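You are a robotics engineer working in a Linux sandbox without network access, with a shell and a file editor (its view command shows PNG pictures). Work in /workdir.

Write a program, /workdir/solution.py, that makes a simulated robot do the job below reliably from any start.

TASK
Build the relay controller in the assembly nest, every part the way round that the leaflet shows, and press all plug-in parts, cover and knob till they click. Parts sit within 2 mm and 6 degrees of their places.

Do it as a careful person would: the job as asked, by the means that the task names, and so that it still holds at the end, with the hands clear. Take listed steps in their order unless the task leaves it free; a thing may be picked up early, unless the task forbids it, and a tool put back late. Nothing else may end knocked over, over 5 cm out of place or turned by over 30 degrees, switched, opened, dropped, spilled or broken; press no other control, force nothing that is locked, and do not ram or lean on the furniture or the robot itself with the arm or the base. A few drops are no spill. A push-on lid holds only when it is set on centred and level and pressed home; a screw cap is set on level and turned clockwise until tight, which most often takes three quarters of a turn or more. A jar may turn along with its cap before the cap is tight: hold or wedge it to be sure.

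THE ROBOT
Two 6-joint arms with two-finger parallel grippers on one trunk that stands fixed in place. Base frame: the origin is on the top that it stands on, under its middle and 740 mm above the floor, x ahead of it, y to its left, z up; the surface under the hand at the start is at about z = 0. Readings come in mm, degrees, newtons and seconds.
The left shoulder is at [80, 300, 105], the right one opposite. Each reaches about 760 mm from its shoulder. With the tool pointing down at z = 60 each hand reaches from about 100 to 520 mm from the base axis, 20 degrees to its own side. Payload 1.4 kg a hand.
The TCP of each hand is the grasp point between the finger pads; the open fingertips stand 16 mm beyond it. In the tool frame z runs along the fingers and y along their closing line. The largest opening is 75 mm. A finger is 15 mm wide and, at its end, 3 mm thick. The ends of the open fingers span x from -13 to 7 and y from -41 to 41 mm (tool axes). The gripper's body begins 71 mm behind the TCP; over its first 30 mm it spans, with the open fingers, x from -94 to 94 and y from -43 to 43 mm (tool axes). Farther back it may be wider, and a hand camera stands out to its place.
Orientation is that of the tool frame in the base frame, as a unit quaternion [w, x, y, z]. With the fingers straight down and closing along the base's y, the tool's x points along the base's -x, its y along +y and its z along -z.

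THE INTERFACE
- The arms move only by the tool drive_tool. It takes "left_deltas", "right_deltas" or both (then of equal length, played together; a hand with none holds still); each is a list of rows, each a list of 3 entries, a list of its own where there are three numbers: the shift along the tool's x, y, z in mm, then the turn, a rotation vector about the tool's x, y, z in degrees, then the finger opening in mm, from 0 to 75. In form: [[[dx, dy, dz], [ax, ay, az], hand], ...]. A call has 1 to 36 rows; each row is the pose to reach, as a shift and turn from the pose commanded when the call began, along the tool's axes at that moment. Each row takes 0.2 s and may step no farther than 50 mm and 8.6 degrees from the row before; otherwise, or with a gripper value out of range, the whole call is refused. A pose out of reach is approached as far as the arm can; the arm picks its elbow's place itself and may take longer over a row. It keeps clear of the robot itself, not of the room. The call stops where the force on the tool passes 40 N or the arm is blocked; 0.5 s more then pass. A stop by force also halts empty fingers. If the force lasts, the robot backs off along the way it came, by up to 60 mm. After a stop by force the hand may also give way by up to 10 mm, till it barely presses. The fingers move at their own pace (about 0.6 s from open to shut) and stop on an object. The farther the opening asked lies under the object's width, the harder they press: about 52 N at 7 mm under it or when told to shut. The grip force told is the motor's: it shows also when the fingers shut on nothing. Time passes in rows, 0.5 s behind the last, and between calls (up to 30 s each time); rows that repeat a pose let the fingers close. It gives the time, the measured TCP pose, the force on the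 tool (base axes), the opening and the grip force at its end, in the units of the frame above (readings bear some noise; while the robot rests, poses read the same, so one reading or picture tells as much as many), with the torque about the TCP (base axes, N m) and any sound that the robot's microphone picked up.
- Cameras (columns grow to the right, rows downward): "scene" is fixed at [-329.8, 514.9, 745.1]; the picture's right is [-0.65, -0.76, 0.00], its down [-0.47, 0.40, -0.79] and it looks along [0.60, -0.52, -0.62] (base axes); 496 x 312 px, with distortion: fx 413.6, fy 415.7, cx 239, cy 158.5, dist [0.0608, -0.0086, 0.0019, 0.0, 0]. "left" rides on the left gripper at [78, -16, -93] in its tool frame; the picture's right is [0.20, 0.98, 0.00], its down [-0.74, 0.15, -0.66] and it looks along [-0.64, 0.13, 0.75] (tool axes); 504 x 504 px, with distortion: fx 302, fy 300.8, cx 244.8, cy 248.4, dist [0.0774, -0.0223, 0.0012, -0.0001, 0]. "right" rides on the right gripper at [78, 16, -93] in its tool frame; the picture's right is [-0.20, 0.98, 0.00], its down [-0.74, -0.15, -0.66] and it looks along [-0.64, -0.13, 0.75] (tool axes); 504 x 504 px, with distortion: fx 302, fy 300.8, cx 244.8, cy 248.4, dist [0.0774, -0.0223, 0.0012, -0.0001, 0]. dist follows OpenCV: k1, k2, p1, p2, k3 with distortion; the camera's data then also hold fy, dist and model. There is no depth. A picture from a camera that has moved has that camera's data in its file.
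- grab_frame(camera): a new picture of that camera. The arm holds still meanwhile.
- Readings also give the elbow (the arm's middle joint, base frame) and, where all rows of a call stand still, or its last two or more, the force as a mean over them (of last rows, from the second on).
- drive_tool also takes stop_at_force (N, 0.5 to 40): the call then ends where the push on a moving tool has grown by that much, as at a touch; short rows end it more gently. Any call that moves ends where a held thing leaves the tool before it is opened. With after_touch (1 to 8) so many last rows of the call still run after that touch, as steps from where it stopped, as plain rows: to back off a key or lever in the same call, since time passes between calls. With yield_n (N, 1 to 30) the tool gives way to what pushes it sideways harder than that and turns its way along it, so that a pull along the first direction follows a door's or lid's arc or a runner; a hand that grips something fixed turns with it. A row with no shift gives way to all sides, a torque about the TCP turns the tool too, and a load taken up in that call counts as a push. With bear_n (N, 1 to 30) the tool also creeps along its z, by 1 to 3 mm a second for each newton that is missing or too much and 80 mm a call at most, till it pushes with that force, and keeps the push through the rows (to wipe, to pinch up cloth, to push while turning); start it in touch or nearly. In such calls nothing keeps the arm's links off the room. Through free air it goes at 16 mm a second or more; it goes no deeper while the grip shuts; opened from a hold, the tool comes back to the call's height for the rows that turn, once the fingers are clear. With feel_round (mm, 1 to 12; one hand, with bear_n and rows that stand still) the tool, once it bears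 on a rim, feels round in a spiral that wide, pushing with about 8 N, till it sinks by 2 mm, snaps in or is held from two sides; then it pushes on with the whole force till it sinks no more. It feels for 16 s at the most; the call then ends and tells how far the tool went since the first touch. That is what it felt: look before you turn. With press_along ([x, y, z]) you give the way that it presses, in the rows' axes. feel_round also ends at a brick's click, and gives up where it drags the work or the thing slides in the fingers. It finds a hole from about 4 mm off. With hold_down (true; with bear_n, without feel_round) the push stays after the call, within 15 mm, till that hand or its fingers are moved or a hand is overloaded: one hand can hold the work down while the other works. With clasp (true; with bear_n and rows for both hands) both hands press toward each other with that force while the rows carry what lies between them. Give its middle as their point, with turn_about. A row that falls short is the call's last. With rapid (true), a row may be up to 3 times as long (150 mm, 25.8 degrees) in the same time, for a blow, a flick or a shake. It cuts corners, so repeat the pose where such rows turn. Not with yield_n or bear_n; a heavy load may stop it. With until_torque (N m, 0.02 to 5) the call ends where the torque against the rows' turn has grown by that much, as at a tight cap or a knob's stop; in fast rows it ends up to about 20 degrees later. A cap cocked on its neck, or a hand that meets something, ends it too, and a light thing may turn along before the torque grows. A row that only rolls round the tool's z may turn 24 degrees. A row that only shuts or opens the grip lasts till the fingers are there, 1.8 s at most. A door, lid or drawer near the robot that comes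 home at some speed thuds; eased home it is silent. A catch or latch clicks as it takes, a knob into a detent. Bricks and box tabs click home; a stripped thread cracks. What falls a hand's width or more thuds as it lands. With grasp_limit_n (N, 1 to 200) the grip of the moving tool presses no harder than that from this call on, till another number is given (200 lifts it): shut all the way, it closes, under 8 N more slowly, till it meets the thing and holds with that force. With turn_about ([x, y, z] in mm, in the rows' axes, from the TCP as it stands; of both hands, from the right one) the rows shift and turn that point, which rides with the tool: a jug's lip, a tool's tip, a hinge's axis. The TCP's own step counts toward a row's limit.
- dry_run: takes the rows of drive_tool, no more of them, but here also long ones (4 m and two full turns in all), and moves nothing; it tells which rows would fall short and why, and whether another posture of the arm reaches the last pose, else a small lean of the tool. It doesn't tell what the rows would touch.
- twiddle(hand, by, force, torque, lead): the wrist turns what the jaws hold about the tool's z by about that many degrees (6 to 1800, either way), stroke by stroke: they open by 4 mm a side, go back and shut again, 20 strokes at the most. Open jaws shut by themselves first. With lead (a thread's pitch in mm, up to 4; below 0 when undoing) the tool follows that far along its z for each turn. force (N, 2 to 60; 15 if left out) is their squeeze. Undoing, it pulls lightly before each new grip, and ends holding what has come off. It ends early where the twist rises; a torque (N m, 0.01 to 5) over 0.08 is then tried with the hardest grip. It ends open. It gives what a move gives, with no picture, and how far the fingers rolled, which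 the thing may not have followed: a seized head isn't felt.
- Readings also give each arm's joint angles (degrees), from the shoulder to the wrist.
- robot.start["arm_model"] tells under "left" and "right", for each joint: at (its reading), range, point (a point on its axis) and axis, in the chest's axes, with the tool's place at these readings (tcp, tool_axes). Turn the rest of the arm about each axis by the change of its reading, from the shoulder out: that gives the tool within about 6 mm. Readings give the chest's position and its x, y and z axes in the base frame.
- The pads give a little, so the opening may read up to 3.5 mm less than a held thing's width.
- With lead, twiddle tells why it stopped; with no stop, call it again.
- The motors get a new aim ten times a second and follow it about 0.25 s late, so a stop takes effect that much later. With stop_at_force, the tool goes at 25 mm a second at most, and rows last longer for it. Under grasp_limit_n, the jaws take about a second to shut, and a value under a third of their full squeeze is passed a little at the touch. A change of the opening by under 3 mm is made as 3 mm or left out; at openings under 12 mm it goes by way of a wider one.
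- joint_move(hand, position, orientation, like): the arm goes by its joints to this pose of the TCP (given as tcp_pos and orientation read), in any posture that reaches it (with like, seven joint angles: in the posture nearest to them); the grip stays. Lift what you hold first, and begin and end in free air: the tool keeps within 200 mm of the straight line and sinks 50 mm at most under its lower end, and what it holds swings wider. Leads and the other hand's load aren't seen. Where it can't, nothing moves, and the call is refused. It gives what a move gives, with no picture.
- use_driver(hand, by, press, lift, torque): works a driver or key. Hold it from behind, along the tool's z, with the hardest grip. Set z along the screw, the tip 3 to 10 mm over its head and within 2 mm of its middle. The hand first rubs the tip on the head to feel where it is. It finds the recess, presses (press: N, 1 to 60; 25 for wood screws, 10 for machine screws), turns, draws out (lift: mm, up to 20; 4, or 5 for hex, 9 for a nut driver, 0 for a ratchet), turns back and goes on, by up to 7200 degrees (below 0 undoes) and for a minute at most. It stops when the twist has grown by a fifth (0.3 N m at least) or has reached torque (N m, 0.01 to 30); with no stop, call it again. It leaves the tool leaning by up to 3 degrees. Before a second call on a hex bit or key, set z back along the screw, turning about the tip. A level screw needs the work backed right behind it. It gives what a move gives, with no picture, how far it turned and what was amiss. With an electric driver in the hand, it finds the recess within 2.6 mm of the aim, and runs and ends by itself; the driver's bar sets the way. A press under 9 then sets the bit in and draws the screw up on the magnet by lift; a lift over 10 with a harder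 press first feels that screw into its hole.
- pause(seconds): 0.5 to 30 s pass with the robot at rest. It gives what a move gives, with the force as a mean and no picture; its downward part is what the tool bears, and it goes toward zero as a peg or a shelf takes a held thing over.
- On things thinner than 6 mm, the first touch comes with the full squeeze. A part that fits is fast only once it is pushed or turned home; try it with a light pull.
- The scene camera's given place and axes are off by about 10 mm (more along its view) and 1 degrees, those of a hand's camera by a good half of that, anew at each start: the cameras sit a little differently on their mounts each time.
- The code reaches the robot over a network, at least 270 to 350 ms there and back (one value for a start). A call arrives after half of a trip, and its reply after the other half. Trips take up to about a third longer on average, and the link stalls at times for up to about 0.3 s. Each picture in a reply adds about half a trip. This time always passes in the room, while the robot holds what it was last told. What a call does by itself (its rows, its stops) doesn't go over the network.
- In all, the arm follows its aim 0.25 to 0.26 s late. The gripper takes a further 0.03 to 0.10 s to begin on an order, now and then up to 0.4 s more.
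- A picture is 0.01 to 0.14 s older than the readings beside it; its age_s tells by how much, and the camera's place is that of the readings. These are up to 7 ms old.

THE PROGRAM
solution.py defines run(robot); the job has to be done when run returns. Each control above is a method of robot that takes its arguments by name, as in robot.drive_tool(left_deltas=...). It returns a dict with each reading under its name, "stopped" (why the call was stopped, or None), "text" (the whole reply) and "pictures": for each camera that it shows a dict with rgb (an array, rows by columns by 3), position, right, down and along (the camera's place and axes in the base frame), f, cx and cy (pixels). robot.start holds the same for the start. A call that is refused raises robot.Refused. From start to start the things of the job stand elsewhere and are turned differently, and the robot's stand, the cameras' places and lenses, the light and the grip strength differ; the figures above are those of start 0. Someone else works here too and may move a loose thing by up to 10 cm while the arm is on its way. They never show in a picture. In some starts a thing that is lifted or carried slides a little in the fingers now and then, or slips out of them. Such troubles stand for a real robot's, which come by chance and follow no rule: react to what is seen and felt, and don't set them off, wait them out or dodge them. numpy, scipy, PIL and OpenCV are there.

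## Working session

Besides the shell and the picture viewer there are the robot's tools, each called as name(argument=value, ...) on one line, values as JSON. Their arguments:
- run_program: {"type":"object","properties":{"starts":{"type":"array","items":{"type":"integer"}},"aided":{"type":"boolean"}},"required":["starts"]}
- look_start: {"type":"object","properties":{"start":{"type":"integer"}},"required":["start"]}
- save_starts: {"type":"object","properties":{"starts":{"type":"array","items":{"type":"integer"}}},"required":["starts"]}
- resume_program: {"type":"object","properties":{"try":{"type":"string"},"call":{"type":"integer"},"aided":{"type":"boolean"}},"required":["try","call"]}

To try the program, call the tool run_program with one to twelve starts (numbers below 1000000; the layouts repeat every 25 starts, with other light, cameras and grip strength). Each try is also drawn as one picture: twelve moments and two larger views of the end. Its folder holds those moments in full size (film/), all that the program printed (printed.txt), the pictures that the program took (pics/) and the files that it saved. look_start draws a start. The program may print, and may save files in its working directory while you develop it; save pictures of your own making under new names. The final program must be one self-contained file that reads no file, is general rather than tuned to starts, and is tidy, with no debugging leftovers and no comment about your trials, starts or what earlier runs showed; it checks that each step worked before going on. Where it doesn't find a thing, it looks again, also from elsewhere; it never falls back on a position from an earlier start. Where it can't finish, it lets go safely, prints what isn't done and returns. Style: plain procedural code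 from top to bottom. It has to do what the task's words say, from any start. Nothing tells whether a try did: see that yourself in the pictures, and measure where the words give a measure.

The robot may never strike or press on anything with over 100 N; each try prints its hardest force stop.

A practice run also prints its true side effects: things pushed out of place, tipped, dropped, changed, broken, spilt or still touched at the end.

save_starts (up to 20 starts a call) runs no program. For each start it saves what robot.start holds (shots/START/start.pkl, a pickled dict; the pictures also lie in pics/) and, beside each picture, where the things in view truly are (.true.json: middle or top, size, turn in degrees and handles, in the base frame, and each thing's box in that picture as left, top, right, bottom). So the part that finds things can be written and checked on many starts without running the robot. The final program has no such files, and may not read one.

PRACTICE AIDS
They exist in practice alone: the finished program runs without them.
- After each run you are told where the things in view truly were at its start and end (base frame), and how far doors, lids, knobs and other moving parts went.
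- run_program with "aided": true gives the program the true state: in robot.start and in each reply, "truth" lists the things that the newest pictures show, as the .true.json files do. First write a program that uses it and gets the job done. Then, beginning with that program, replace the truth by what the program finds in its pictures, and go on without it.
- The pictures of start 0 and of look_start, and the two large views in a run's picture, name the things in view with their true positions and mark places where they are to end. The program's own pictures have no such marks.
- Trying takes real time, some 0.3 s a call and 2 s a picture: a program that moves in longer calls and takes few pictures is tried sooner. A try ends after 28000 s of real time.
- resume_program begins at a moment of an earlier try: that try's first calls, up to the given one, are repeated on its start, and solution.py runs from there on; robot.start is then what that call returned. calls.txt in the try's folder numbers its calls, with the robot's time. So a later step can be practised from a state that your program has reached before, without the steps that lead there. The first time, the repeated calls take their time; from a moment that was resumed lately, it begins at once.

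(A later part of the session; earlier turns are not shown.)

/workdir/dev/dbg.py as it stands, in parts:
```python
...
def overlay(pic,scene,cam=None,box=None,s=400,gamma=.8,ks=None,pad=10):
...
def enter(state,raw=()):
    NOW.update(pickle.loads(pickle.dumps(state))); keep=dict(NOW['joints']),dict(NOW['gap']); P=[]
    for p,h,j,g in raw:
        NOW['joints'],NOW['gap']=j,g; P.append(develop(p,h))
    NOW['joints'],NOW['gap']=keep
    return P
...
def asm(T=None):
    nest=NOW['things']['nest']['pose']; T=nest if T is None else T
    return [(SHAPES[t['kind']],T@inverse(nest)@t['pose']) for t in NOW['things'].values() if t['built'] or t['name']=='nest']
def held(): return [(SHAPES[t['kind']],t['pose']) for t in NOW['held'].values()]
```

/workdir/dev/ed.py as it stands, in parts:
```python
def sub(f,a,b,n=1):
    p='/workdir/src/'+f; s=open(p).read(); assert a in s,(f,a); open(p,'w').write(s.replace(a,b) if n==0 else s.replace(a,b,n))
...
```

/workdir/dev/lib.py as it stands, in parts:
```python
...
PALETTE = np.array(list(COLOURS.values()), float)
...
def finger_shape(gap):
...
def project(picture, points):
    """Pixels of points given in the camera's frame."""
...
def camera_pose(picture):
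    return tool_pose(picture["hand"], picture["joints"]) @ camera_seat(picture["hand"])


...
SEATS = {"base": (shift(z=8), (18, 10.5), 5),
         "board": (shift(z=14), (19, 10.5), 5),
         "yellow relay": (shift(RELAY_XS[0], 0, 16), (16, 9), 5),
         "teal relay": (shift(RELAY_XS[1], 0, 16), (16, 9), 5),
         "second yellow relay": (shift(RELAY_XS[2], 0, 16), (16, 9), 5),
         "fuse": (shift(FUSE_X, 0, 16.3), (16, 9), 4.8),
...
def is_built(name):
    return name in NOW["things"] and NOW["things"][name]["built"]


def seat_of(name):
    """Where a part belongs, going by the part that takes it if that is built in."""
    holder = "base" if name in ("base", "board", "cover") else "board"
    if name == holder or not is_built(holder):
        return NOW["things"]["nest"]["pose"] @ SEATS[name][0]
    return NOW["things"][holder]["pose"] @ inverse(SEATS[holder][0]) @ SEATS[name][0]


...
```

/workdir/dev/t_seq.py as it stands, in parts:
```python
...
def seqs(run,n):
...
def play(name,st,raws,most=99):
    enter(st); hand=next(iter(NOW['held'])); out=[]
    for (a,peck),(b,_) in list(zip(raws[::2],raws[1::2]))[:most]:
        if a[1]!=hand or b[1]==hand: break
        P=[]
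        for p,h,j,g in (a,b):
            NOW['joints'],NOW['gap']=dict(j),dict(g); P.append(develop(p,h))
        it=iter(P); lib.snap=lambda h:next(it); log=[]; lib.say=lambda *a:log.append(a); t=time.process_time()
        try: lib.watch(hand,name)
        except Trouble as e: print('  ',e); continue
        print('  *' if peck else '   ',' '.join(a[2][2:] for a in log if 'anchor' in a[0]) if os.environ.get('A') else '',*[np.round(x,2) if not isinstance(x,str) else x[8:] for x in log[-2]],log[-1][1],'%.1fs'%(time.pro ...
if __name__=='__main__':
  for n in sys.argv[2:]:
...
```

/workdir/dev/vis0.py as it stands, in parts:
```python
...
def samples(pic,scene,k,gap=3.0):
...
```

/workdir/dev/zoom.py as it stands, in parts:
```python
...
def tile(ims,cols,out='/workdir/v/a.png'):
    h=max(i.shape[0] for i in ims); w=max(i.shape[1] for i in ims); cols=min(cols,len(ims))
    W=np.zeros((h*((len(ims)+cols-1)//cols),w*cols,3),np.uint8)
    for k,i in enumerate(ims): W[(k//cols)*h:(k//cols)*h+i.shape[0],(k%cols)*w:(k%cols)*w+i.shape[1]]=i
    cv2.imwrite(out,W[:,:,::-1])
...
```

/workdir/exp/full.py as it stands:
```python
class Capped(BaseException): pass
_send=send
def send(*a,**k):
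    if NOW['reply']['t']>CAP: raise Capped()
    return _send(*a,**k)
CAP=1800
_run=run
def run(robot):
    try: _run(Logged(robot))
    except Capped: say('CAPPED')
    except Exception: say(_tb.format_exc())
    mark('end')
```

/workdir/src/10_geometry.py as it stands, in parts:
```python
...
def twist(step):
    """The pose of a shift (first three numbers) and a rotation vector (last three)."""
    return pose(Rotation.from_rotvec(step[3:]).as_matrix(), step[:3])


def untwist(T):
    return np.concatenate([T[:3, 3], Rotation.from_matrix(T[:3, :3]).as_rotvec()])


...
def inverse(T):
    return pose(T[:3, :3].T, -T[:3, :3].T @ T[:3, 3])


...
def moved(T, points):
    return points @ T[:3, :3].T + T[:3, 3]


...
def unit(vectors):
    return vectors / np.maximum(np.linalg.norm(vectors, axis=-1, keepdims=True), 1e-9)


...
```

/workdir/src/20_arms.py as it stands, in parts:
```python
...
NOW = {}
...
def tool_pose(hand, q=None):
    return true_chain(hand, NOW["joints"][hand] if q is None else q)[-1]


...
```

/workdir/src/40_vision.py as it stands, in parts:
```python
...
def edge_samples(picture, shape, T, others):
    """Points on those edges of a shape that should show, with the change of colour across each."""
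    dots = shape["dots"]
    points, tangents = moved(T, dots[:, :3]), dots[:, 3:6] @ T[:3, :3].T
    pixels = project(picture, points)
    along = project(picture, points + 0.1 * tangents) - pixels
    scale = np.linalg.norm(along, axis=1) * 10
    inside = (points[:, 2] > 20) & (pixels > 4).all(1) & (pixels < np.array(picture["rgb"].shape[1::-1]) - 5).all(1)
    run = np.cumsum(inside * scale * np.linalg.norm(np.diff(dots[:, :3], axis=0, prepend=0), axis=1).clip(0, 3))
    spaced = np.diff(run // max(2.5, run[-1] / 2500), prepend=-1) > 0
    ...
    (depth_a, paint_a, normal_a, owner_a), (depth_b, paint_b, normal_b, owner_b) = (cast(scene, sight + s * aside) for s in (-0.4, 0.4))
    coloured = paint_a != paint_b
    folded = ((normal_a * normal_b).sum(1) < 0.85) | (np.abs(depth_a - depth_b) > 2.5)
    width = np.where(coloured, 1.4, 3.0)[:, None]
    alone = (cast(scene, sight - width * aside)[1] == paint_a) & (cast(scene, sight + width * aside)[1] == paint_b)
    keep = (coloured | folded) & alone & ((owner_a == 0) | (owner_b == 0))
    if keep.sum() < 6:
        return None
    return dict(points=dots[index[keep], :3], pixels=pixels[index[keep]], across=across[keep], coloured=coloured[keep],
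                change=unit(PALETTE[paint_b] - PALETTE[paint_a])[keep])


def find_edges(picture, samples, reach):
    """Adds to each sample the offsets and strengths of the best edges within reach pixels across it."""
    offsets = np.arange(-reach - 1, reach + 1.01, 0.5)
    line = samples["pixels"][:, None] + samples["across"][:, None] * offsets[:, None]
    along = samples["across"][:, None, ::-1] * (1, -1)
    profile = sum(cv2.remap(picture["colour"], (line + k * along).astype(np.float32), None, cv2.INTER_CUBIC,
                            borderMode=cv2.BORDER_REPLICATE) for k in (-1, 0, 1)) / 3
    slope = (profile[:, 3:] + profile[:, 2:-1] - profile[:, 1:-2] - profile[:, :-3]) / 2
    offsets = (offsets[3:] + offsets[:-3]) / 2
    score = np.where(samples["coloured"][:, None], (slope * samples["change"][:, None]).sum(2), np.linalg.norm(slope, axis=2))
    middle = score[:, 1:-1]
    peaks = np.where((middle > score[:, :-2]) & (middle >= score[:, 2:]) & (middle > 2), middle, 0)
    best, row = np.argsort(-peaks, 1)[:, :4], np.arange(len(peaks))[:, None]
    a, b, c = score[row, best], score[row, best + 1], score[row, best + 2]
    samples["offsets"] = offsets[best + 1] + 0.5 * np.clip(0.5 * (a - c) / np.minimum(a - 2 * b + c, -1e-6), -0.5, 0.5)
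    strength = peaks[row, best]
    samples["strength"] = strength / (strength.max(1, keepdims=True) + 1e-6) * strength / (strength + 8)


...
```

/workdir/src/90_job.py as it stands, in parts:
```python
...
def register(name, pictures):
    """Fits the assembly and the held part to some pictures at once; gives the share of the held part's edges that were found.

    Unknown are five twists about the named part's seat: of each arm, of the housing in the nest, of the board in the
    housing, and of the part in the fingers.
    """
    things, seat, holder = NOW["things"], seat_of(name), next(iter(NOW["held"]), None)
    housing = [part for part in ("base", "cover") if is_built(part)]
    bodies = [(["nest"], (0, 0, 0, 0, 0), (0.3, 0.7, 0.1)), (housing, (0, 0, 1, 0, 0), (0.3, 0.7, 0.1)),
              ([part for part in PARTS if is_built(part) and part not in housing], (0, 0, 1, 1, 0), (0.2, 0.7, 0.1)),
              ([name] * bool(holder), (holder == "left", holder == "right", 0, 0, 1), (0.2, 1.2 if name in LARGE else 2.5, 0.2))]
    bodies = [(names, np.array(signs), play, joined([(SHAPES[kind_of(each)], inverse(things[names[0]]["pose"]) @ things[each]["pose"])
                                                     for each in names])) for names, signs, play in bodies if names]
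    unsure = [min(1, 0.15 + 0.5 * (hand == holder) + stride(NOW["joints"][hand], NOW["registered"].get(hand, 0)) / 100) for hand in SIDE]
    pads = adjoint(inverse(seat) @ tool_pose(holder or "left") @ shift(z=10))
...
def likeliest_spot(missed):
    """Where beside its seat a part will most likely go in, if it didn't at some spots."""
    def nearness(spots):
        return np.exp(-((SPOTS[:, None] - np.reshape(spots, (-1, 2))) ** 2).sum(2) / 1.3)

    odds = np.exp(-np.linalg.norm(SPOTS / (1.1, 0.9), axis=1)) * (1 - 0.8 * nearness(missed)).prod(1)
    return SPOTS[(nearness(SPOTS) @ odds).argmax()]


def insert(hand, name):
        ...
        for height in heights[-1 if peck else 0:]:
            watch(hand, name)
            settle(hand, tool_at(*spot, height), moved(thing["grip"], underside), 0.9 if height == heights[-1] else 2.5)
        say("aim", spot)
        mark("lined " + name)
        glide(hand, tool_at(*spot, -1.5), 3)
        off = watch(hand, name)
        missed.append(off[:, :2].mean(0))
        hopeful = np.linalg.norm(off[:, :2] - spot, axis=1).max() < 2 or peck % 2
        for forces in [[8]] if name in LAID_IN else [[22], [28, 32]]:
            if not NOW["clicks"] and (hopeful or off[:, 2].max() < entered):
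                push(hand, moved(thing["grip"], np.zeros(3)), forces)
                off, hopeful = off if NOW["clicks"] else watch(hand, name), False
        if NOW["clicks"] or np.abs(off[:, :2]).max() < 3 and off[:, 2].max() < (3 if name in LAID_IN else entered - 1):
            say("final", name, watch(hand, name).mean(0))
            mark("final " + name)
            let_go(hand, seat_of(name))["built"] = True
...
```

```bash
cd /workdir/dev; python - <<'E'
s=open('t_seq.py').read()
s=s.replace("enter(st); hand=next(iter(NOW['held'])); out=[]","""enter(st); hand=next(iter(NOW['held'])); out=[]; NOW['registered']={}; NOW['held'][hand].setdefault('first grip',NOW['held'][hand]['grip'])
    if 'registered' not in st:
        for t in NOW['things'].values():
            if t['built']: t['pose']=NOW['things']['nest']['pose']@SEATS[t['name']][0]""")
i=s.index("        print('  *' if peck"); j=s.index("if __name__")
s=s[:i]+"""        reg=[a for a in log if 'reg' in a[0]]
        print('  *' if peck else '   ',log[-1][1],'S' if len(reg)>1 else ' ',*(reg[-1][1:] if os.environ.get('A') else []),'%.1fs'%(time.process_time()-t))
    print('     stack',*[np.round((inverse(NOW['things']['nest']['pose']@SEATS[k][0])@NOW['things'][k]['pose'])[:3,3],1) for k in ('base','board') if is_built(k)])
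"""+s[j:]
open('t_seq.py','w').write(s)
E
A=1 K=cover N=14 python t_seq.py 21 215 202 | sed 's/  */ /g; s/\[ /[/g' | cut -c1-220
```

```text
215 472 cover
 [-0.8 0.9 55.9 -0.2 -0.1 0.3] l.nest 131/151 l.cover 400/487 r.nest 306/425 r.base 67/98 r.board 169/267 r.cover 196/234 [-0.8 0.6 -0.5] [-0.2 0.7 0.3] [0.1 0.4 0. ] [0.1 0.4 0. ] [-0.7 -0.5 0.2] 1.2s
 [1.6 -1.6 53.7 0.8 0.2 -0.3] l.nest 128/147 l.cover 400/487 r.nest 305/423 r.base 65/101 r.board 160/260 r.cover 219/265 [0.1 -0.1 -0. ] [0.1 0.1 0.1] [-0. 0.2 0. ] [-0.1 0.2 0. ] [0.6 0.3 -0. ] 1.3s
 [1. -2.6 21. 1.1 0.1 -0.6] l.nest 137/157 l.cover 385/467 r.nest 307/424 r.base 60/89 r.board 38/64 r.cover 346/406 [0. -0.2 0.2] [-0.1 0.2 -0.1] [0. 0.1 0. ] [-0. 0.1 0. ] [-0.8 0.2 -0.2] 1.3s
 * [2.3 -2.7 12.2 2.6 -0.6 -0.7] l.nest 137/157 l.cover 382/465 r.nest 307/422 r.base 94/112 r.cover 227/278 [-0.2 0.2 0.7] [0. 0.1 -0.1] [-0. 0.2 0. ] [0. 0. 0.] [0.5 -0.3 0.3] 1.2s
 [3.7 -2.8 10.9 2.9 -2.5 -0.6] l.nest 137/157 l.cover 385/469 r.nest 307/423 r.base 37/55 r.cover 338/405 [0.2 0. -0.3] [0.1 0.1 0.1] [-0.2 0. 0. ] [0. 0. 0.] [1. 0.1 -0.6] 1.2s
 [3.3 -3. 14.2 2.9 -2.4 -0.5] l.nest 137/157 l.cover 386/473 r.nest 308/424 r.base 53/71 r.board 5/15 r.cover 350/418 [0.3 -0.1 -0.2] [-0.1 0.1 0.1] [0. -0. -0.] [0. -0. -0.] [0.1 -0.4 0.1] 1.3s
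 * [4.1 -2.6 11.9 4.8 -1.6 -1. ] l.nest 139/159 l.cover 385/473 r.nest 308/424 r.base 101/120 r.cover 338/399 [-0.9 0.9 0.4] [-0. 0. -0.1] [0.1 0.1 0. ] [0. 0. 0.] [-0.4 0.1 0.3] 1.2s
 [4.4 -2.9 11.4 4.9 -2.3 -0.5] l.nest 137/157 l.cover 386/471 r.nest 309/424 r.base 45/63 r.cover 341/402 [0.3 -0.6 -0.4] [-0. 0. 0.] [0. 0. -0.] [0. 0. 0.] [0.7 0.6 -0.3] 1.2s
 [4. -3.1 15.4 4.8 -2.2 -0.6] l.nest 136/156 l.cover 389/475 r.nest 312/424 r.base 56/77 r.board 10/16 r.cover 343/407 [0.3 -0.2 -0.3] [0. 0.1 0. ] [-0. -0.1 -0. ] [-0. -0. -0.] [0.2 -0.2 0.1] 1.2s
 * [-0.4 -2.5 12.1 5.5 -1.2 -0.6] l.nest 143/164 l.cover 396/484 r.nest 307/423 r.base 100/118 r.cover 318/379 [-0. -0.3 0.7] [0. -0.1 -0.2] [0.1 0.1 0. ] [0. 0. 0.] [-0.4 -0.1 -0. ] 1.1s
 [0.9 -2.4 10.2 5.8 -3.6 -0.7] l.nest 143/164 l.cover 386/478 r.nest 311/424 r.base 84/105 r.cover 340/402 [0.2 -0.2 -0.7] [0. 0. 0.] [0. 0.1 0. ] [0. 0. 0.] [2.5 -0.1 0.5] 1.3s
 [0.6 -2.7 13. 5.6 -3.5 -0.8] l.nest 142/163 l.cover 326/410 r.nest 308/412 r.base 36/57 r.board 3/11 r.cover 400/482 [0.7 -0.3 0.2] [0.1 0.1 0.1] [-0.1 -0.1 -0. ] [-0. -0. -0.] [-0.7 0.1 -0.6] 1.4s
 * [-0.9 -1.1 11.8 5.5 -1.5 -0.1] l.nest 5/10 r.nest 220/303 r.base 25/36 r.cover 94/108 [-0.3 0.7 0.1] [0.5 0.8 0.2] [-0.2 -0.1 -0. ] [0. 0. 0.] [-0.6 -0.9 0.4] 1.3s
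 the seat of the cover isn't where it was
 stack [-0.2 0.9 0. ] [-0.3 1.5 0. ]
202 444 cover
 [3.9 0.1 51.7 -1.5 -0.5 -0. ] l.nest 133/151 l.cover 436/508 r.nest 199/298 r.base 92/155 r.board 146/249 r.cover 136/295 [1.6 3.6 -0.8] [0. -0. -1.4] [-0.2 -0.2 0. ] [-0.2 0.1 0. ] [0.7 -1.6 0. ] 1.3s
 [1.9 0.8 57.6 -0.6 -0.5 0.7] l.nest 93/108 l.cover 415/483 r.nest 199/296 r.base 48/104 r.board 163/281 r.cover 128/298 [-1.9 -0.5 -0. ] [0. -0.2 0.1] [-0.1 -0.1 0. ] [-0. -0. 0.] [0. 0.3 -0.1] 1.4s
 [2.6 -3.8 26.3 0.5 2. 3.6] l.nest 84/98 l.cover 394/465 r.nest 196/288 r.base 99/157 r.board 42/76 r.cover 237/396 [0.3 -4. 0.4] [0.2 0. 0.3] [-0. -0.2 -0. ] [0.1 0.2 -0. ] [0.9 0.5 0. ] 1.4s
 * [3.2 2.7 11.8 -0. -0.2 0.6] l.nest 155/177 l.cover 380/445 r.nest 191/280 r.base 57/72 r.cover 284/378 [0.6 0.5 1.2] [0. -0.1 -0. ] [0.1 -0.2 -0. ] [0. 0. 0.] [-0.8 -0.2 -0.5] 1.2s
 [5.3 0.1 14.2 -0.5 -0.3 0.6] l.nest 150/170 l.cover 375/438 r.nest 193/284 r.base 67/118 r.cover 282/393 [0.1 -0.3 -0.8] [0.5 -0.2 -0.2] [-0.8 0.2 0. ] [0. 0. 0.] [0.3 0.1 -0.1] 1.3s
 * [1.7 2.8 4.4 -0.7 0.1 0.3] l.nest 162/184 l.cover 396/462 r.nest 188/278 r.base 89/106 r.cover 296/383 [-0. -0.1 0.4] [0.1 -0.2 -0. ] [-0.2 0. 0. ] [0. 0. 0.] [-0.1 -0.7 -0.2] 1.3s
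 [1.9 2.6 4.5 -0.6 0.1 0.3] l.nest 160/183 l.cover 393/459 r.nest 191/280 r.base 97/115 r.cover 297/379 [-0.5 0.2 -0.4] [0. -0.1 -0.1] [-0.2 -0. 0. ] [0. 0. 0.] [-0.2 -0.3 0.1] 1.3s
 [2.2 2.2 4.3 -1.1 0.1 0.4] l.nest 160/182 l.cover 388/456 r.nest 192/280 r.base 83/100 r.cover 297/384 [-0.8 -0.3 0.2] [-0.1 -0. -0. ] [-0.1 -0.2 0. ] [0. 0. 0.] [0.3 0.1 -0.1] 1.3s
 [3.1 1.9 13.1 -1.6 -0.1 0.3] l.nest 151/172 l.cover 374/439 r.nest 191/282 r.base 59/88 r.cover 294/400 [0.8 0.4 -0.3] [0.1 -0.2 -0.1] [-0.4 0. 0. ] [0. 0. 0.] [-0.1 0.5 0.2] 1.3s
 * [6.5 2.2 10.6 -1.3 -1. 0.7] l.nest 155/176 l.cover 371/436 r.nest 192/280 r.base 88/106 r.cover 299/390 [0.3 -0.3 0.6] [-0.1 0. 0.1] [-0.1 -0.1 0. ] [0. 0. 0.] [0.1 -0.4 0.3] 1.3s
 [8. 1.6 10. -0.8 -2.4 0.8] l.nest 161/183 l.cover 378/446 r.nest 192/277 r.base 63/86 r.cover 300/401 [-0.3 -0.2 -0.3] [-0. -0. 0.] [-0.2 -0.1 0. ] [0. 0. 0.] [1. 0.5 -0.8] 1.5s
 the seat of the cover isn't where it was
 the seat of the cover isn't where it was
 the seat of the cover isn't where it was
 stack [-0.9 -0.1 0. ] [-1. 0. 0.]
202 613 cover
 [4.5 1.2 55.7 -1.4 -0.1 0.1] l.nest 134/152 l.cover 406/474 r.nest 216/299 r.base 57/101 r.board 158/263 r.cover 113/284 [3. 0.7 -0.4] [3.7 -0.3 -0.5] [0.4 -0.3 -0. ] [0.8 -0.3 -0. ] [0.7 -0.1 -1.2] 1.5s
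 [-10.7 0.6 59.7 -1.1 3.4 -1.5] l.nest 46/55 l.cover 426/501 r.nest 211/298 r.base 112/161 r.board 152/268 r.cover 103/283 [0.7 2.2 0.4] [0.2 0.1 -0. ] [0.2 -0.2 -0. ] [0.5 0.2 -0. ] [0.1 -0.2 0.6] 1.3s
 [-9.9 -3.8 24.3 -0.2 -4.4 -0.9] l.nest 143/164 l.cover 381/449 r.nest 215/303 r.base 108/158 r.board 68/111 r.cover 163/261 [2.3 -3.4 0.2] [0.2 0.1 0.1] [0.1 -0.1 -0. ] [0.4 0.2 -0. ] [0. -0.1 -0.5] 1.4s
 * [14.3 0.1 13.9 0.7 -5.2 -0.6] l.nest 149/171 l.cover 403/480 r.nest 201/281 r.base 43/83 r.board 9/28 r.cover 180/369 [13.1 -1.7 1.4] [-0.2 -0. 0.1] [0.2 0.2 -0. ] [0.2 -0.1 -0. ] [6.1 -0. 0.6] 1.3s
 [11.1 1.5 14.5 1.2 -5.8 -0.1] l.nest 154/177 l.cover 401/484 r.nest 205/289 r.base 95/142 r.board 8/28 r.cover 160/328 [-2.3 1. 0.2] [0.2 -0.1 0.1] [0.1 -0. -0. ] [0.2 -0. -0. ] [-0.1 0.3 -0.2] 1.3s
 * [13.6 2.3 6.2 0.1 -2.8 -0.1] l.nest 166/193 l.board 5/18 l.cover 459/558 r.nest 200/281 r.base 60/75 r.cover 197/393 [-3.2 0.3 -0.6] [0.3 -0.1 -0.1] [-0.2 -0.2 0. ] [-0.2 -0.1 0. ] [3.7 0.6 -1.1] 1.3s
 [5.3 1.7 3.9 0.2 -1.3 -0.4] l.nest 179/206 l.cover 444/536 r.nest 200/282 r.base 86/103 r.board 3/9 r.cover 291/384 [-6.2 0.4 -1.1] [0.5 -0.2 -0.2] [-0.1 -0. 0. ] [-0. 0.1 -0. ] [-1.5 0.4 -0.5] 1.3s
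 stack [0.6 -0.7 -0. ] [2.4 -0.7 -0. ]
```

```bash
cd /workdir/dev; cat >> t_seq.py <<'E'
def show(run,n,key,idx,which=0,s=480,r=None):
    name,c,st,raws=[q for q in seqs(run,n) if key in q[0]][which]; ims=[]
    keep=lib.register; cnt=[0]; w=lib.watch
    def watch2(hand,nm):
        P=[]; sn=lib.snap
        def snap2(h): P.append(sn(h)); return P[-1]
        lib.snap=snap2
        try: return w(hand,nm)
        finally:
            if cnt[0] in idx:
                for p in P:
                    b=[0,0,504,504]
                    if r:
                        u=project(p,moved(inverse(camera_pose(p)),seat_of(nm)[:3,3]+(0,0,15))); k=int(r*302/np.linalg.norm(camera_pose(p)[:3,3]-seat_of(nm)[:3,3])); b=np.clip([u[0]-k,u[1]-k,u[0]+k,u[1]+k],0,504).astype(int)
                    sc=held()+asm(); ims.append(overlay(p,sc+[(finger_shape(g),tool_pose(h,q)) for h,(q,g) in p['hands'].items()],box=b,s=s,gamma=.8,ks=range(len(sc))))
            cnt[0]+=1
    lib.watch=watch2; play(name,st,raws,max(idx)+1); lib.watch=w; return ims
E
python - <<'E' >/dev/null
from t_seq import *
tile(show(21,202,'cover',[0,1,3],1,s=620),3)
E
```

```text
(no output)
```

View /workdir/v/a.png

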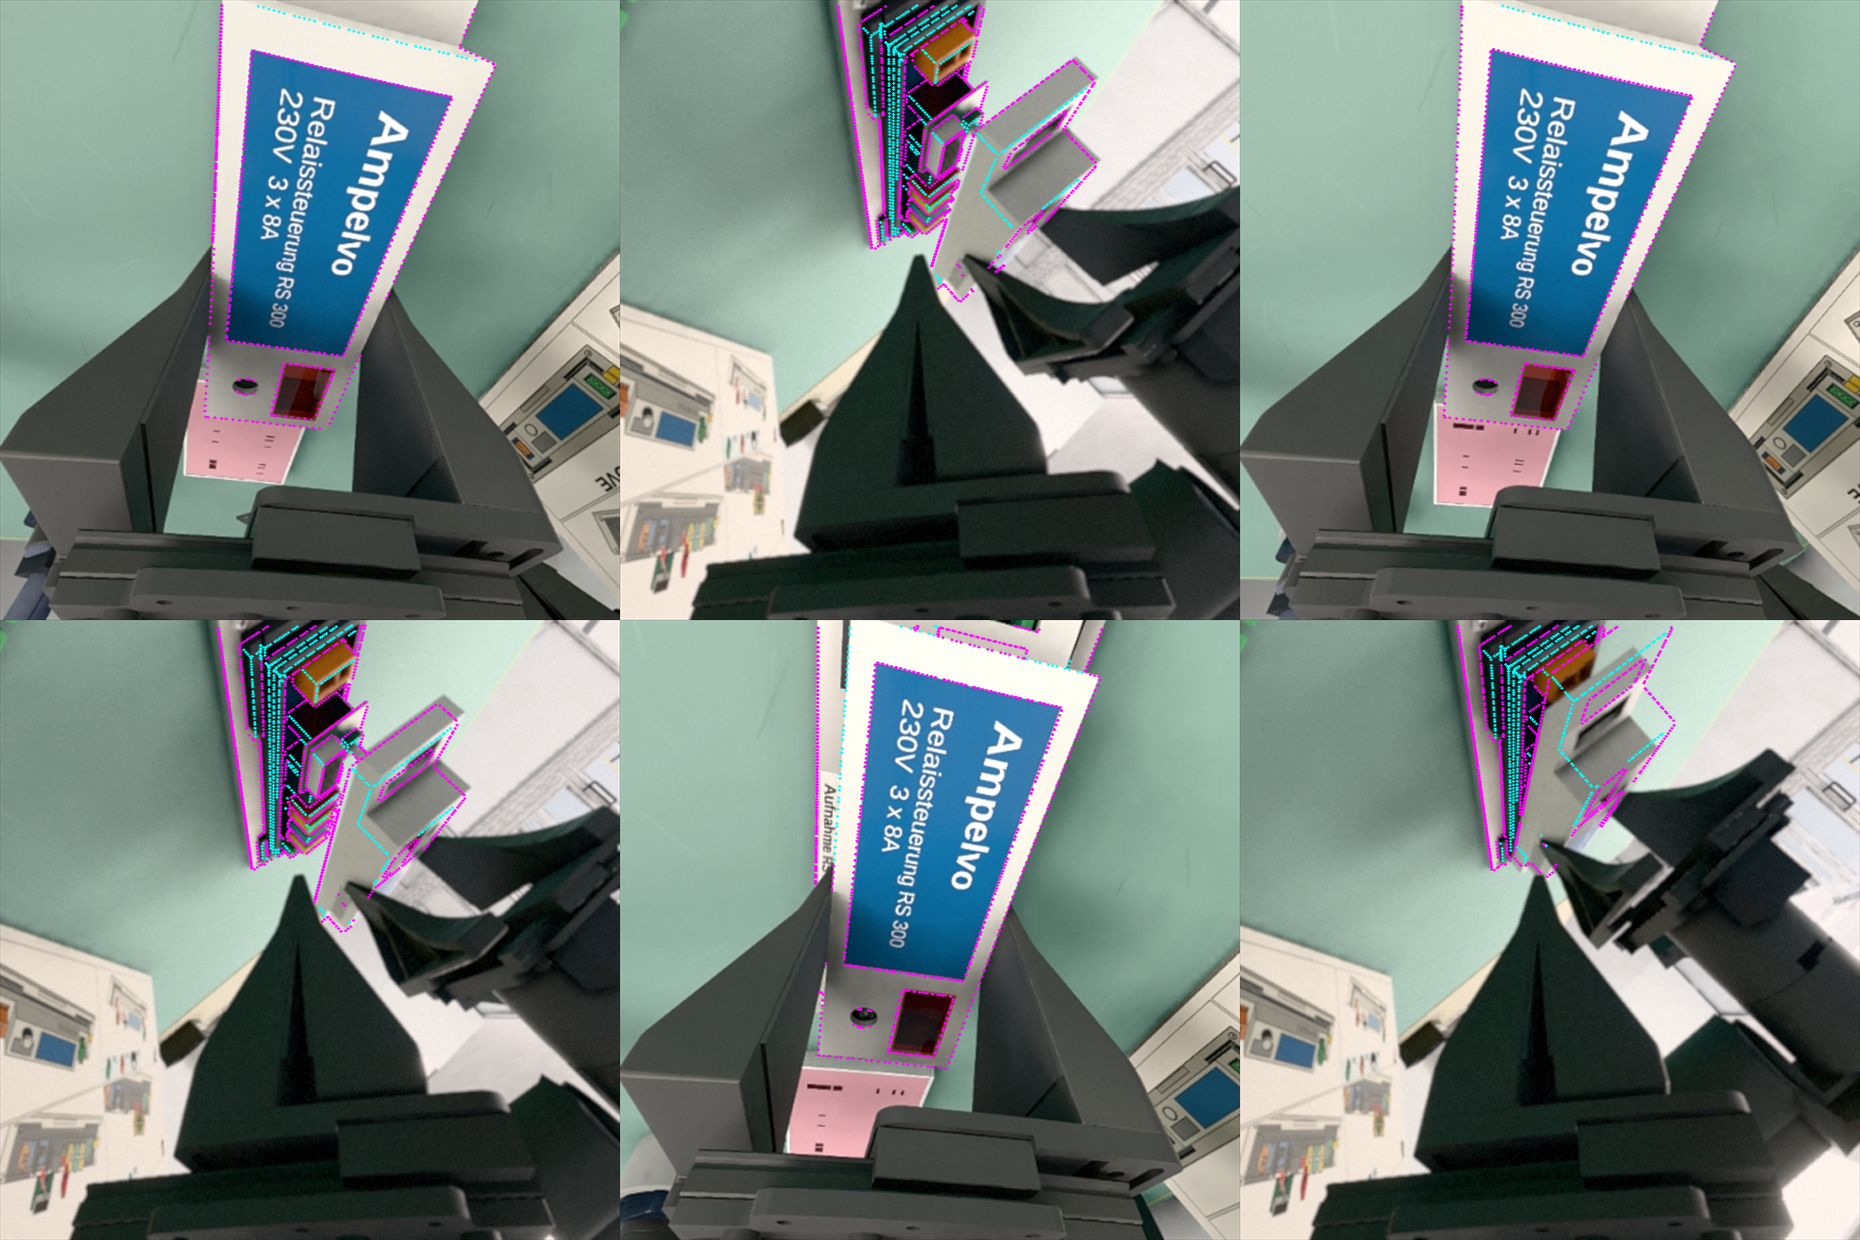

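```bash
cd /workdir/dev; python - <<'E'
from ed import *
sub('40_vision.py','''    return dict(points=dots[index[keep], :3], pixels=pixels[index[keep]], across=across[keep], coloured=coloured[keep],
                change=unit(PALETTE[paint_b] - PALETTE[paint_a])[keep])''','''    change = PALETTE[paint_b[keep]] - PALETTE[paint_a[keep]]
    tint = change - change.mean(1, keepdims=True)
    return dict(points=dots[index[keep], :3], pixels=pixels[index[keep]], across=across[keep], coloured=coloured[keep],
                changes=np.stack([unit(change), 1.3 * unit(tint) * (np.linalg.norm(tint, axis=1, keepdims=True) > 25)], 2))''')
sub('40_vision.py','(slope * samples["change"][:, None]).sum(2)','(slope @ samples["changes"]).max(2)')
sub('40_vision.py','with the change of colour across each."""','with the change across each of colour and of tint alone."""')
E
cd ..; ./build.sh exp/full.py; cd dev; A=1 K=cover N=8 python t_seq.py 21 202 215 | sed 's/  */ /g; s/\[ /[/g' | cut -c1-200
```

```text
202 444 cover
 [1.4 -5.1 51.5 -1.3 -0.3 -0. ] l.cover 443/510 r.nest 201/295 r.base 78/117 r.board 180/267 r.cover 213/278 [-1.2 -1.5 -1. ] [0.6 0.1 -1. ] [-0.2 -0.2 0. ] [-0.2 0.1 0. ] [0.7 -1.6 -0. ] 1.3s
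 [1.2 -4. 57.7 -0.2 -0.3 2. ] l.cover 445/513 r.nest 198/290 r.base 63/103 r.board 191/279 r.cover 234/300 [0. 0.4 0. ] [-0. -0.1 0. ] [-0.1 -0.1 0. ] [-0.1 0.1 0. ] [-0. 0. 0.2] 1.2s
 [2.3 -3.9 26.4 0.2 2.2 3.7] l.nest 88/102 l.cover 403/466 r.nest 196/287 r.base 112/157 r.board 49/78 r.cover 303/397 [0.8 0.1 0.7] [0.1 -0. 0.2] [0. -0.2 -0. ] [0. 0.2 -0. ] [1. 0.5 -0.3] 1.3s
 * [3.2 2.7 11.9 -0.3 -0.2 0.6] l.nest 154/176 l.cover 386/445 r.nest 190/279 r.base 58/71 r.cover 330/399 [1. 0.5 0.9] [0. -0.1 0. ] [0. -0.2 0. ] [0. 0. 0.] [-0.9 -0.2 -0.3] 1.2s
 [5. 0.3 14.4 -0.9 -0.3 0.6] l.nest 151/172 l.cover 380/439 r.nest 189/278 r.base 72/122 r.board 4/9 r.cover 308/387 [-0.1 -0.2 -0.8] [0.4 -0.1 -0.2] [-0.8 0.1 0. ] [0.1 -0.2 0. ] [0.3 0.2 0. ] 1.4s
 * [1.1 3.1 4.8 -1. 0.1 0.3] l.nest 160/182 l.cover 399/462 r.nest 185/274 r.base 71/89 r.cover 327/386 [0. -0. 0.4] [-0.1 -0.2 0.1] [0. -0. 0.] [0. 0. 0.] [-0.3 -0.7 -0. ] 1.4s
 [0.7 3.1 5.1 -1. 0.1 0.4] l.nest 160/181 l.cover 399/461 r.nest 189/276 r.base 71/88 r.cover 324/381 [-0.5 0.2 -0.4] [-0.2 -0.1 0.1] [0.3 -0.2 -0. ] [0. 0. 0.] [-0.2 -0.3 0.2] 1.4s
 [0.6 2.7 4.9 -1.4 0.1 0.4] l.nest 158/179 l.cover 394/459 r.nest 191/277 r.base 74/91 r.cover 327/386 [-0.8 -0.3 0.2] [-0. -0.1 -0. ] [0.2 -0.3 -0. ] [0. 0. 0.] [0.3 0.1 -0. ] 1.4s
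 stack [-0.5 -1.1 0. ] [-0.6 -0.9 0. ]
202 613 cover
 [0.6 -2. 55.8 -0.6 -0.1 -0.2] l.cover 435/501 r.nest 201/290 r.base 63/116 r.board 187/278 r.cover 231/304 [-1.4 -1.2 -0.9] [0.5 -0. -0.8] [-0.3 0.1 0. ] [-0.2 0.2 0. ] [0.4 -0.4 -0.7] 1.3s
 [-13.8 -4.6 58.5 -0.5 3.6 -2.3] l.cover 436/502 r.nest 199/291 r.base 60/100 r.board 183/279 r.cover 231/302 [0.6 -0.1 -0.3] [-0.2 -0. -0. ] [-0.1 -0. 0. ] [-0.1 0.1 0. ] [0.3 -0.1 -0. ] 1.4s
 [-14.7 -4.6 23.9 -0.3 -4.3 -1. ] l.nest 141/162 l.cover 386/448 r.nest 204/294 r.base 63/98 r.board 87/127 r.cover 208/256 [0.6 0.6 0.9] [-0.1 0. 0.1] [-0.1 -0. 0. ] [0.1 0. -0. ] [-0.1 -0.1 -0.4] 1.
 * [1. 0.8 13.5 0.7 -5.7 -0.4] l.nest 163/188 l.cover 417/483 r.nest 193/280 r.base 59/109 r.board 17/36 r.cover 189/328 [4.4 -0.8 1.9] [-0.2 -0.2 0.1] [0.1 -0.1 -0. ] [0.1 -0.1 0. ] [6.2 0.4 0.9] 1.3
 [-5.2 1.3 13.1 1. -5.8 -0.2] l.nest 172/195 l.cover 429/495 r.nest 192/280 r.base 72/117 r.board 17/39 r.cover 240/292 [-5.7 0.5 -0.4] [0.2 -0.1 0.1] [0.1 -0.1 -0. ] [0.1 -0. -0. ] [0.1 -0.1 -0.4] 1.
 * [-0.3 1.6 5. 0.1 -2.5 -0.3] l.nest 191/216 l.cover 470/544 r.nest 193/277 r.base 63/78 r.cover 291/363 [-0.3 -0.1 -0.4] [0.2 -0.1 -0.1] [0.2 -0.2 -0. ] [0. 0. 0.] [3.7 0.4 -0.1] 1.4s
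 [-0.4 1.2 3.3 0.2 -1.2 -0.5] l.nest 190/217 l.cover 465/536 r.nest 192/275 r.base 65/79 r.cover 321/382 [2. 0.5 -0.6] [0.2 -0.1 -0.2] [-0.1 -0.1 0. ] [0. 0. 0.] [-1.5 0.5 -0.6] 1.5s
 stack [-0.2 -0.5 0. ] [-0.3 -0.3 0. ]
215 472 cover
 [-0.7 0.9 55.8 -0.2 -0.1 0.4] l.nest 131/151 l.cover 409/486 r.nest 306/423 r.base 77/97 r.board 192/264 r.cover 196/230 [-0.8 0.7 -0.5] [-0.3 0.8 0.2] [0.1 0.4 0. ] [0.1 0.4 0. ] [-0.7 -0.5 0.2] 1.5
 [1.7 -1.6 53.6 0.7 0.2 -0.3] l.nest 128/147 l.cover 409/487 r.nest 307/425 r.base 81/105 r.board 184/260 r.cover 220/266 [0.1 -0.1 -0. ] [0. 0.1 0.1] [-0. 0.2 0. ] [-0.1 0.2 0. ] [0.6 0.3 -0.1] 1.5s
 [1. -2.6 21. 1.1 0.2 -0.6] l.nest 137/157 l.cover 392/466 r.nest 306/423 r.base 70/90 r.board 39/60 r.cover 348/406 [-0. -0.2 0.2] [-0. 0.1 0. ] [0. 0.1 0. ] [-0.1 0.1 0. ] [-0.8 0.2 -0.2] 1.5s
 * [2.3 -2.7 12.2 2.6 -0.5 -0.7] l.nest 138/158 l.cover 390/464 r.nest 309/424 r.base 97/114 r.cover 233/281 [-0.2 0.2 0.7] [0.1 0. -0. ] [-0. 0.2 0. ] [0. 0. 0.] [0.5 -0.3 0.3] 1.4s
 [3.6 -2.8 10.9 2.9 -2.5 -0.6] l.nest 137/157 l.cover 395/469 r.nest 307/422 r.base 47/70 r.cover 343/406 [0.2 -0. -0.3] [0. 0.1 0.1] [-0.1 0. 0. ] [0. 0. 0.] [1. 0.1 -0.6] 1.5s
 [3.4 -3. 14.2 2.9 -2.4 -0.4] l.nest 137/157 l.cover 394/470 r.nest 306/422 r.base 53/71 r.board 9/15 r.cover 352/418 [0.4 -0.1 -0.2] [-0.1 0.1 0.1] [-0. -0. -0.] [-0.1 -0.1 -0. ] [0.1 -0.4 0.1] 1.5s
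 * [4.2 -2.7 11.9 4.8 -1.6 -1. ] l.nest 140/160 l.cover 394/472 r.nest 305/421 r.base 100/119 r.cover 343/400 [-0.9 0.9 0.4] [-0.1 -0. -0. ] [0.1 0.1 0. ] [0. 0. 0.] [-0.4 0.1 0.3] 1.3s
 [4.5 -3. 11.4 4.9 -2.3 -0.5] l.nest 138/158 l.cover 397/472 r.nest 310/424 r.base 55/72 r.cover 346/402 [0.4 -0.6 -0.4] [-0. 0. 0.] [0. 0. -0.] [0. 0. 0.] [0.7 0.7 -0.3] 1.3s
 stack [0. 1. 0.] [-0.1 1.6 0. ]
```

```bash
cd /workdir/dev; f(){ python t_seq.py 21 $@ | sed 's/  */ /g; s/\[ /[/g; s/ [0-9.]*s$//' | awk '/^[0-9]/{printf "\n%s: ",$0;next} /stack/{printf "%s",$0;next} /\*/{printf "%s",$0;next} /S$/{printf " S"} /seat|fingers/{printf "%s",$0}' | sed 's/\[\([^ ]* [^ ]* [^ ]*\) [^ ]* [^ ]* [^ ]*\]/[\1]/g'; }; f 200 222 > /tmp/a.txt & f 203 209 > /tmp/b.txt; wait; cat /tmp/a.txt /tmp/b.txt
```

```text
200 115 base:  * [-0.8 0.2 1.5 0.3 -0. -0. ] stack
200 151 board:  * [-0.3 2.8 7.6] * [-3.2 0.4 7.7] * [-0.1 -0.1 2.2] stack [-0.6 0.1 0. ]
200 224 yellow relay:  * [-0.9 -0.2 5.3] * [1. -0.3 5.3] * [0.7 -0.3 5.3] stack [0.1 0.6 -0. ] [0.1 0.8 -0. ]
200 325 teal relay:  * [-1.6 0.3 5.4 -0.8 0.6 0. ] * [-1.1 0.5 5.5] * [-0.2 -0.3 5.4] stack [-0.1 0.2 -0. ] [-0.2 0.3 -0. ]
200 396 second yellow relay:  * [-0.7 -0.1 5.3] * [-0.2 -0.1 5.] stack [-0.2 0.4 -0. ] [-0.4 0.3 0. ]
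200 457 fuse:  * [-0.8 -0.3 5.1] stack [-0.8 0.7 0. ] [-1.1 0.9 0. ]
200 487 display:  * [-0.2 0.2 2.2] stack [0.1 0.5 0. ] [-0.5 0.9 0. ]
200 519 cover:  * [0.1 0.5 1.8 0.3 -0. 0. ] stack [-0. 0. 0.] [-0.3 0.1 0. ]
200 560 knob:  * [-0.4 0.1 0.9] stack [0.1 0.7 0. ] [-0.2 0.9 0. ]
200 603 orange plug:  * [2.4 -0.3 9.4] * [0.2 5.1 7.8] * [-0.6 0.6 1.2] stack [-0.1 -0.1 0. ] [-0.2 -0.5 0. ]
200 699 green plug:  * [2.5 1.9 7.5] * [1.9 1.2 7.6] * [-0.3 0. 0.6] stack [0.1 0.8 0. ] [0.2 0.9 0. ]
222 33 base:  * [0.1 0. 0.1] stack
222 63 board:  * [-1.7 -0.6 7.6] * [0.6 -0.1 1.9] stack [0.2 0.2 0. ]
222 120 yellow relay:  * [0.9 -0.1 5.6] * [0.3 -0.1 5.6] stack [0.6 0.1 0. ] [0.8 0.2 0. ]
222 178 teal relay:  * [1.6 -0.5 5.5] * [0.7 -0.3 5.5 0.2 -0.5 0. ] stack [0.5 0.2 0. ] [0.8 0. 0. ]
222 235 second yellow relay:  * [0.3 -0.1 5.] stack [0.6 0.2 0. ] [1.1 -0.1 0. ]
222 277 fuse:  * [1. -0.1 6.1] * [1.6 -1.1 6.1] * [0.6 -0.1 6.1 0.2 -0.3 0. ] * [-0. -0.1 5.9] stack [0. 0.4 0. ] [0.5 0.5 0. ]
222 345 display:  * [0.3 -0.1 2.] stack [0. 0. 0.] [0. 0.3 0. ]
222 390 cover:  * [1.3 -0.3 2.2 -0.2 -0.2 0. ] stack [-0.1 0.6 0. ] [-0.1 0.7 0. ]
222 424 knob:  * [0.7 -0.4 0.9 0.6 -0.1 0. ] stack [0.1 0.1 0. ] [-0.3 0.2 0. ]
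222 465 orange plug:  * [0.1 0.5 1.7] stack [0.6 -0.1 0. ] [0.8 -0.5 0. ]
222 507 green plug:  * [-1.8 0.7 7.7] * [-0.4 -0.3 1.7] stack [0.4 0.6 0. ] [0.6 0.5 0. ]
203 104 base:  * [-0.1 -0.3 0.1] stack
203 136 board:  * [2.1 -1.2 7.9] * [-1.1 -1.2 8.] * [-0.9 -0.6 7.9] * [-0.3 -0.9 8.] the seat of the board isn't where it was the seat of the board isn't where it was the seat of the board isn't where it was stack [-0. -0. 0.]
203 275 yellow relay:  * [-0.3 0.4 5.9] stack [-0.2 -0.2 -0. ] [-0. -0.5 0. ]
203 366 teal relay:  * [-0.2 0.3 9.] * [-0.7 -0.9 9.5] * [-0.2 -0.6 8.9] * [1. -1.6 6.1] the seat of the teal relay isn't where it was the seat of the teal relay isn't where it was the seat of the teal relay isn't where it was the seat of the teal relay isn't where it wasTraceback (most recent call last):
  File "/workdir/dev/t_seq.py", line 32, in <module>
    if os.environ.get('K','') in name: print(n,c,name); play(name,st,raws,int(os.environ.get('N',99)))
                                                        ~~~~^^^^^^^^^^^^^^^^^^^^^^^^^^^^^^^^^^^^^^^^^^
  File "/workdir/dev/t_seq.py", line 24, in play
    try: lib.watch(hand,name)
         ~~~~~~~~~^^^^^^^^^^^
  File "/workdir/dev/lib.py", line 2033, in watch
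    if register(name, pictures) < 0.6:
       ~~~~~~~~^^^^^^^^^^^^^^^^
  File "/workdir/dev/lib.py", line 2001, in register
    learnt[STAND] = untwist(seat @ twist(step[6 * k:][:6]) @ inverse(seat) @ twist(learnt[STAND]))
                    ~~~~~~~^^^^^^^^^^^^^^^^^^^^^^^^^^^^^^^^^^^^^^^^^^^^^^^^^^^^^^^^^^^^^^^^^^^^^^^
  File "/workdir/dev/lib.py", line 35, in untwist
    return np.concatenate([T[:3, 3], Rotation.from_matrix(T[:3, :3]).as_rotvec()])
                                     ~~~~~~~~~~~~~~~~~~~~^^^^^^^^^^^
  File "scipy/spatial/transform/_rotation.pyx", line 1143, in scipy.spatial.transform._rotation.Rotation.from_matrix
ValueError: Non-positive determinant (left-handed or null coordinate frame) in rotation matrix 0: [[ 0. -0.  0.]
 [-0.  0. -0.]
 [ 0. -0.  0.]].
```

```bash
cd /workdir/dev; python - <<'E'
from ed import *
sub('90_job.py','things, seat, holder = NOW["things"], seat_of(name), next','things, seat, holder = NOW["things"], twist(untwist(seat_of(name))), next')
sub('90_job.py','SPOTS / (1.1, 0.9)','SPOTS / 0.55')
sub('90_job.py','np.linalg.norm(off[:, :2] - spot, axis=1).max() < 2 or peck % 2','np.linalg.norm(off[:, :2].mean(0) - spot) < 1.5 or peck % 3 == 2')
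E
cd ..; ./build.sh exp/full.py; cd dev; f(){ python t_seq.py 21 $@ | sed 's/  */ /g; s/\[ /[/g; s/ [0-9.]*s$//; s/ \]/]/g' | awk '/^[0-9]/{printf "\n%s: ",$0;next} /stack/{printf "%s",$0;next} /\*/{printf "%s",$0;next} /S$/{printf " S"} /seat|fingers/{printf "%s",$0}' | sed 's/\[\([^] ]* [^] ]* [^] ]*\) [^] ]* [^] ]* [^] ]*\]/[\1]/g'; }; f 209 202 > /tmp/a.txt & f 203 215 > /tmp/b.txt; wait; cat /tmp/a.txt /tmp/b.txt | grep -v cover
```

```text
209 52 base:  * [0.1 -0.3 1.8] stack
209 90 board:  * [0.3 0.3 1.6] stack [0.2 -0.5 0.]
209 142 yellow relay:  * [-1. -0.3 5.3] * [0.2 -0.2 4.8] stack [0.8 0.2 0.] [1. 0.5 0.]
209 280 teal relay:  * [-1.6 0.3 5.7] * [-2.3 0.3 5.6] * [-4.5 0.4 7.7] * [-0.2 0.3 5.4] stack [-0.4 -0.5 0.] [-0.7 -0.2 0.1]
209 379 second yellow relay:  * [-1.4 0.3 5.7] * [0.2 0.4 5.1] stack [-0.4 -0.3 0.] [-0.6 -0.1 0.]
209 458 fuse:  * [-0.7 0.3 5.5] stack [-0.1 -0.2 0.] [-0.5 -0.3 0.]
202 88 base:  * [-0. -0.4 0.3] stack
202 119 board:  * [0.6 0.1 0.9] stack [0.1 -0.6 0.]
202 177 yellow relay:  * [-0.5 0.2 5.6] stack [-0.1 -0.6 -0.] [0.4 -0.7 -0.]
202 227 teal relay:  * [-5.9 -0.8 7.4] stack [-0.3 -0.3 -0.] [-0.6 -0.9 0.]
202 273 second yellow relay:  * [-0.6 1.7 5.5] * [-1.5 0.3 5.3] * [0.2 0.3 5.] stack [-0. -0.4 -0.] [-0.8 -0. -0.]
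202 360 fuse:  * [0.2 -0.2 5.2] stack [-0.3 -0.1 0.] [-0.9 -0. 0.]
202 392 display:  * [0.7 0.2 2.1] stack [-0.4 -0.2 0.] [-0.5 -0.3 0.]
202 680 knob:  * [0. -0.6 0.7] stack [-0.4 -0.5 0.] [-0.4 -0.3 0.]
202 732 orange plug:  * [-0.6 0. 1.3] stack [0. -0.2 -0.] [-0.2 -0.4 -0.]
202 775 green plug:  S * [-6.6 -3.6 10.1] * [-3.7 -0.9 9.7] * [-2.9 1.4 10.3] * [-4.6 0.9 9.5] * [-6.2 -2. 6.9] * [-6.4 -1.4 6.9] stack [-0.2 -0.6 0.] [-0.2 -0.5 0.]
203 104 base:  * [-0.1 -0.3 0.1] stack
203 136 board:  * [2.1 -1.2 7.9] * [-1.1 -1.2 8.] * [-0.9 -0.6 7.9] * [-0.2 -0.9 7.9] * [0.2 -0. -0.] S S stack [-0.8 -0.4 0.]
203 275 yellow relay:  * [-0.3 0.4 5.9] stack [-0.2 -0.2 -0.] [-0. -0.5 0.]
203 366 teal relay:  * [-0.2 0.3 9.] * [-0.7 -0.9 9.5] * [-0.1 -0.3 9.1] * [1.5 -1.5 6.1] * [0.6 -1.3 5.9] * [0.6 -1.4 6.] * [-0.1 0.7 6.] * [-0.8 0.7 6.1] * [-0.7 -1.1 5.9] * [0.5 0.6 5.5] stack [0.2 0.1 -0.] [0.1 0.2 0.]
203 565 second yellow relay:  * [0.1 -2.8 5.5] * [-0.2 -4. 7.4] * [-2.5 -0.2 8.7] * [-1.7 -1.8 8.2] * [-1.6 -0.8 7.7] * [-1.1 -1. 7.3] * [-1.2 -2.3 7.6] * [1.5 -0.9 8.1] * [0.5 0.1 5.8] stack [-0.5 0.4 0.] [-0.3 0.5 0.1]
203 706 fuse:  * [-1.2 -0.2 5.6] * [1.1 0. 3.1] stack [-0.4 -0.4 0.] [-0.5 -0.7 0.]
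203 755 display:  * [-0.3 0.1 2.5] stack [-0.2 -0.5 0.] [-0.6 -0.7 0.]
215 59 base:  * [0.2 0.4 1.2] stack
215 92 board:  * [-0.7 0.1 0.9] stack [0.4 0. 0.]
215 140 yellow relay:  * [0.8 -0.5 5.2] stack [0. 0.3 -0.] [-0.1 0.4 -0.]
215 183 teal relay:  * [1. -0.5 5.1] stack [0.1 0.7 -0.] [0.7 1.2 -0.]
215 249 second yellow relay:  * [0. -0.4 4.8] stack [0.6 0.9 -0.] [0.9 1.1 -0.]
215 350 fuse:  * [-2.7 0.3 6.1] * [-1.9 0.3 6.] * [-0.6 1.8 5.9] * [-0.7 0.3 5.1] stack [0.1 0.3 0.] [-0.5 0.1 0.]
215 432 display:  * [-2. 2.2 6.9] * [-0.1 0.4 1.7] stack [-0.4 0.5 -0.] [-0.5 0.4 -0.]
```

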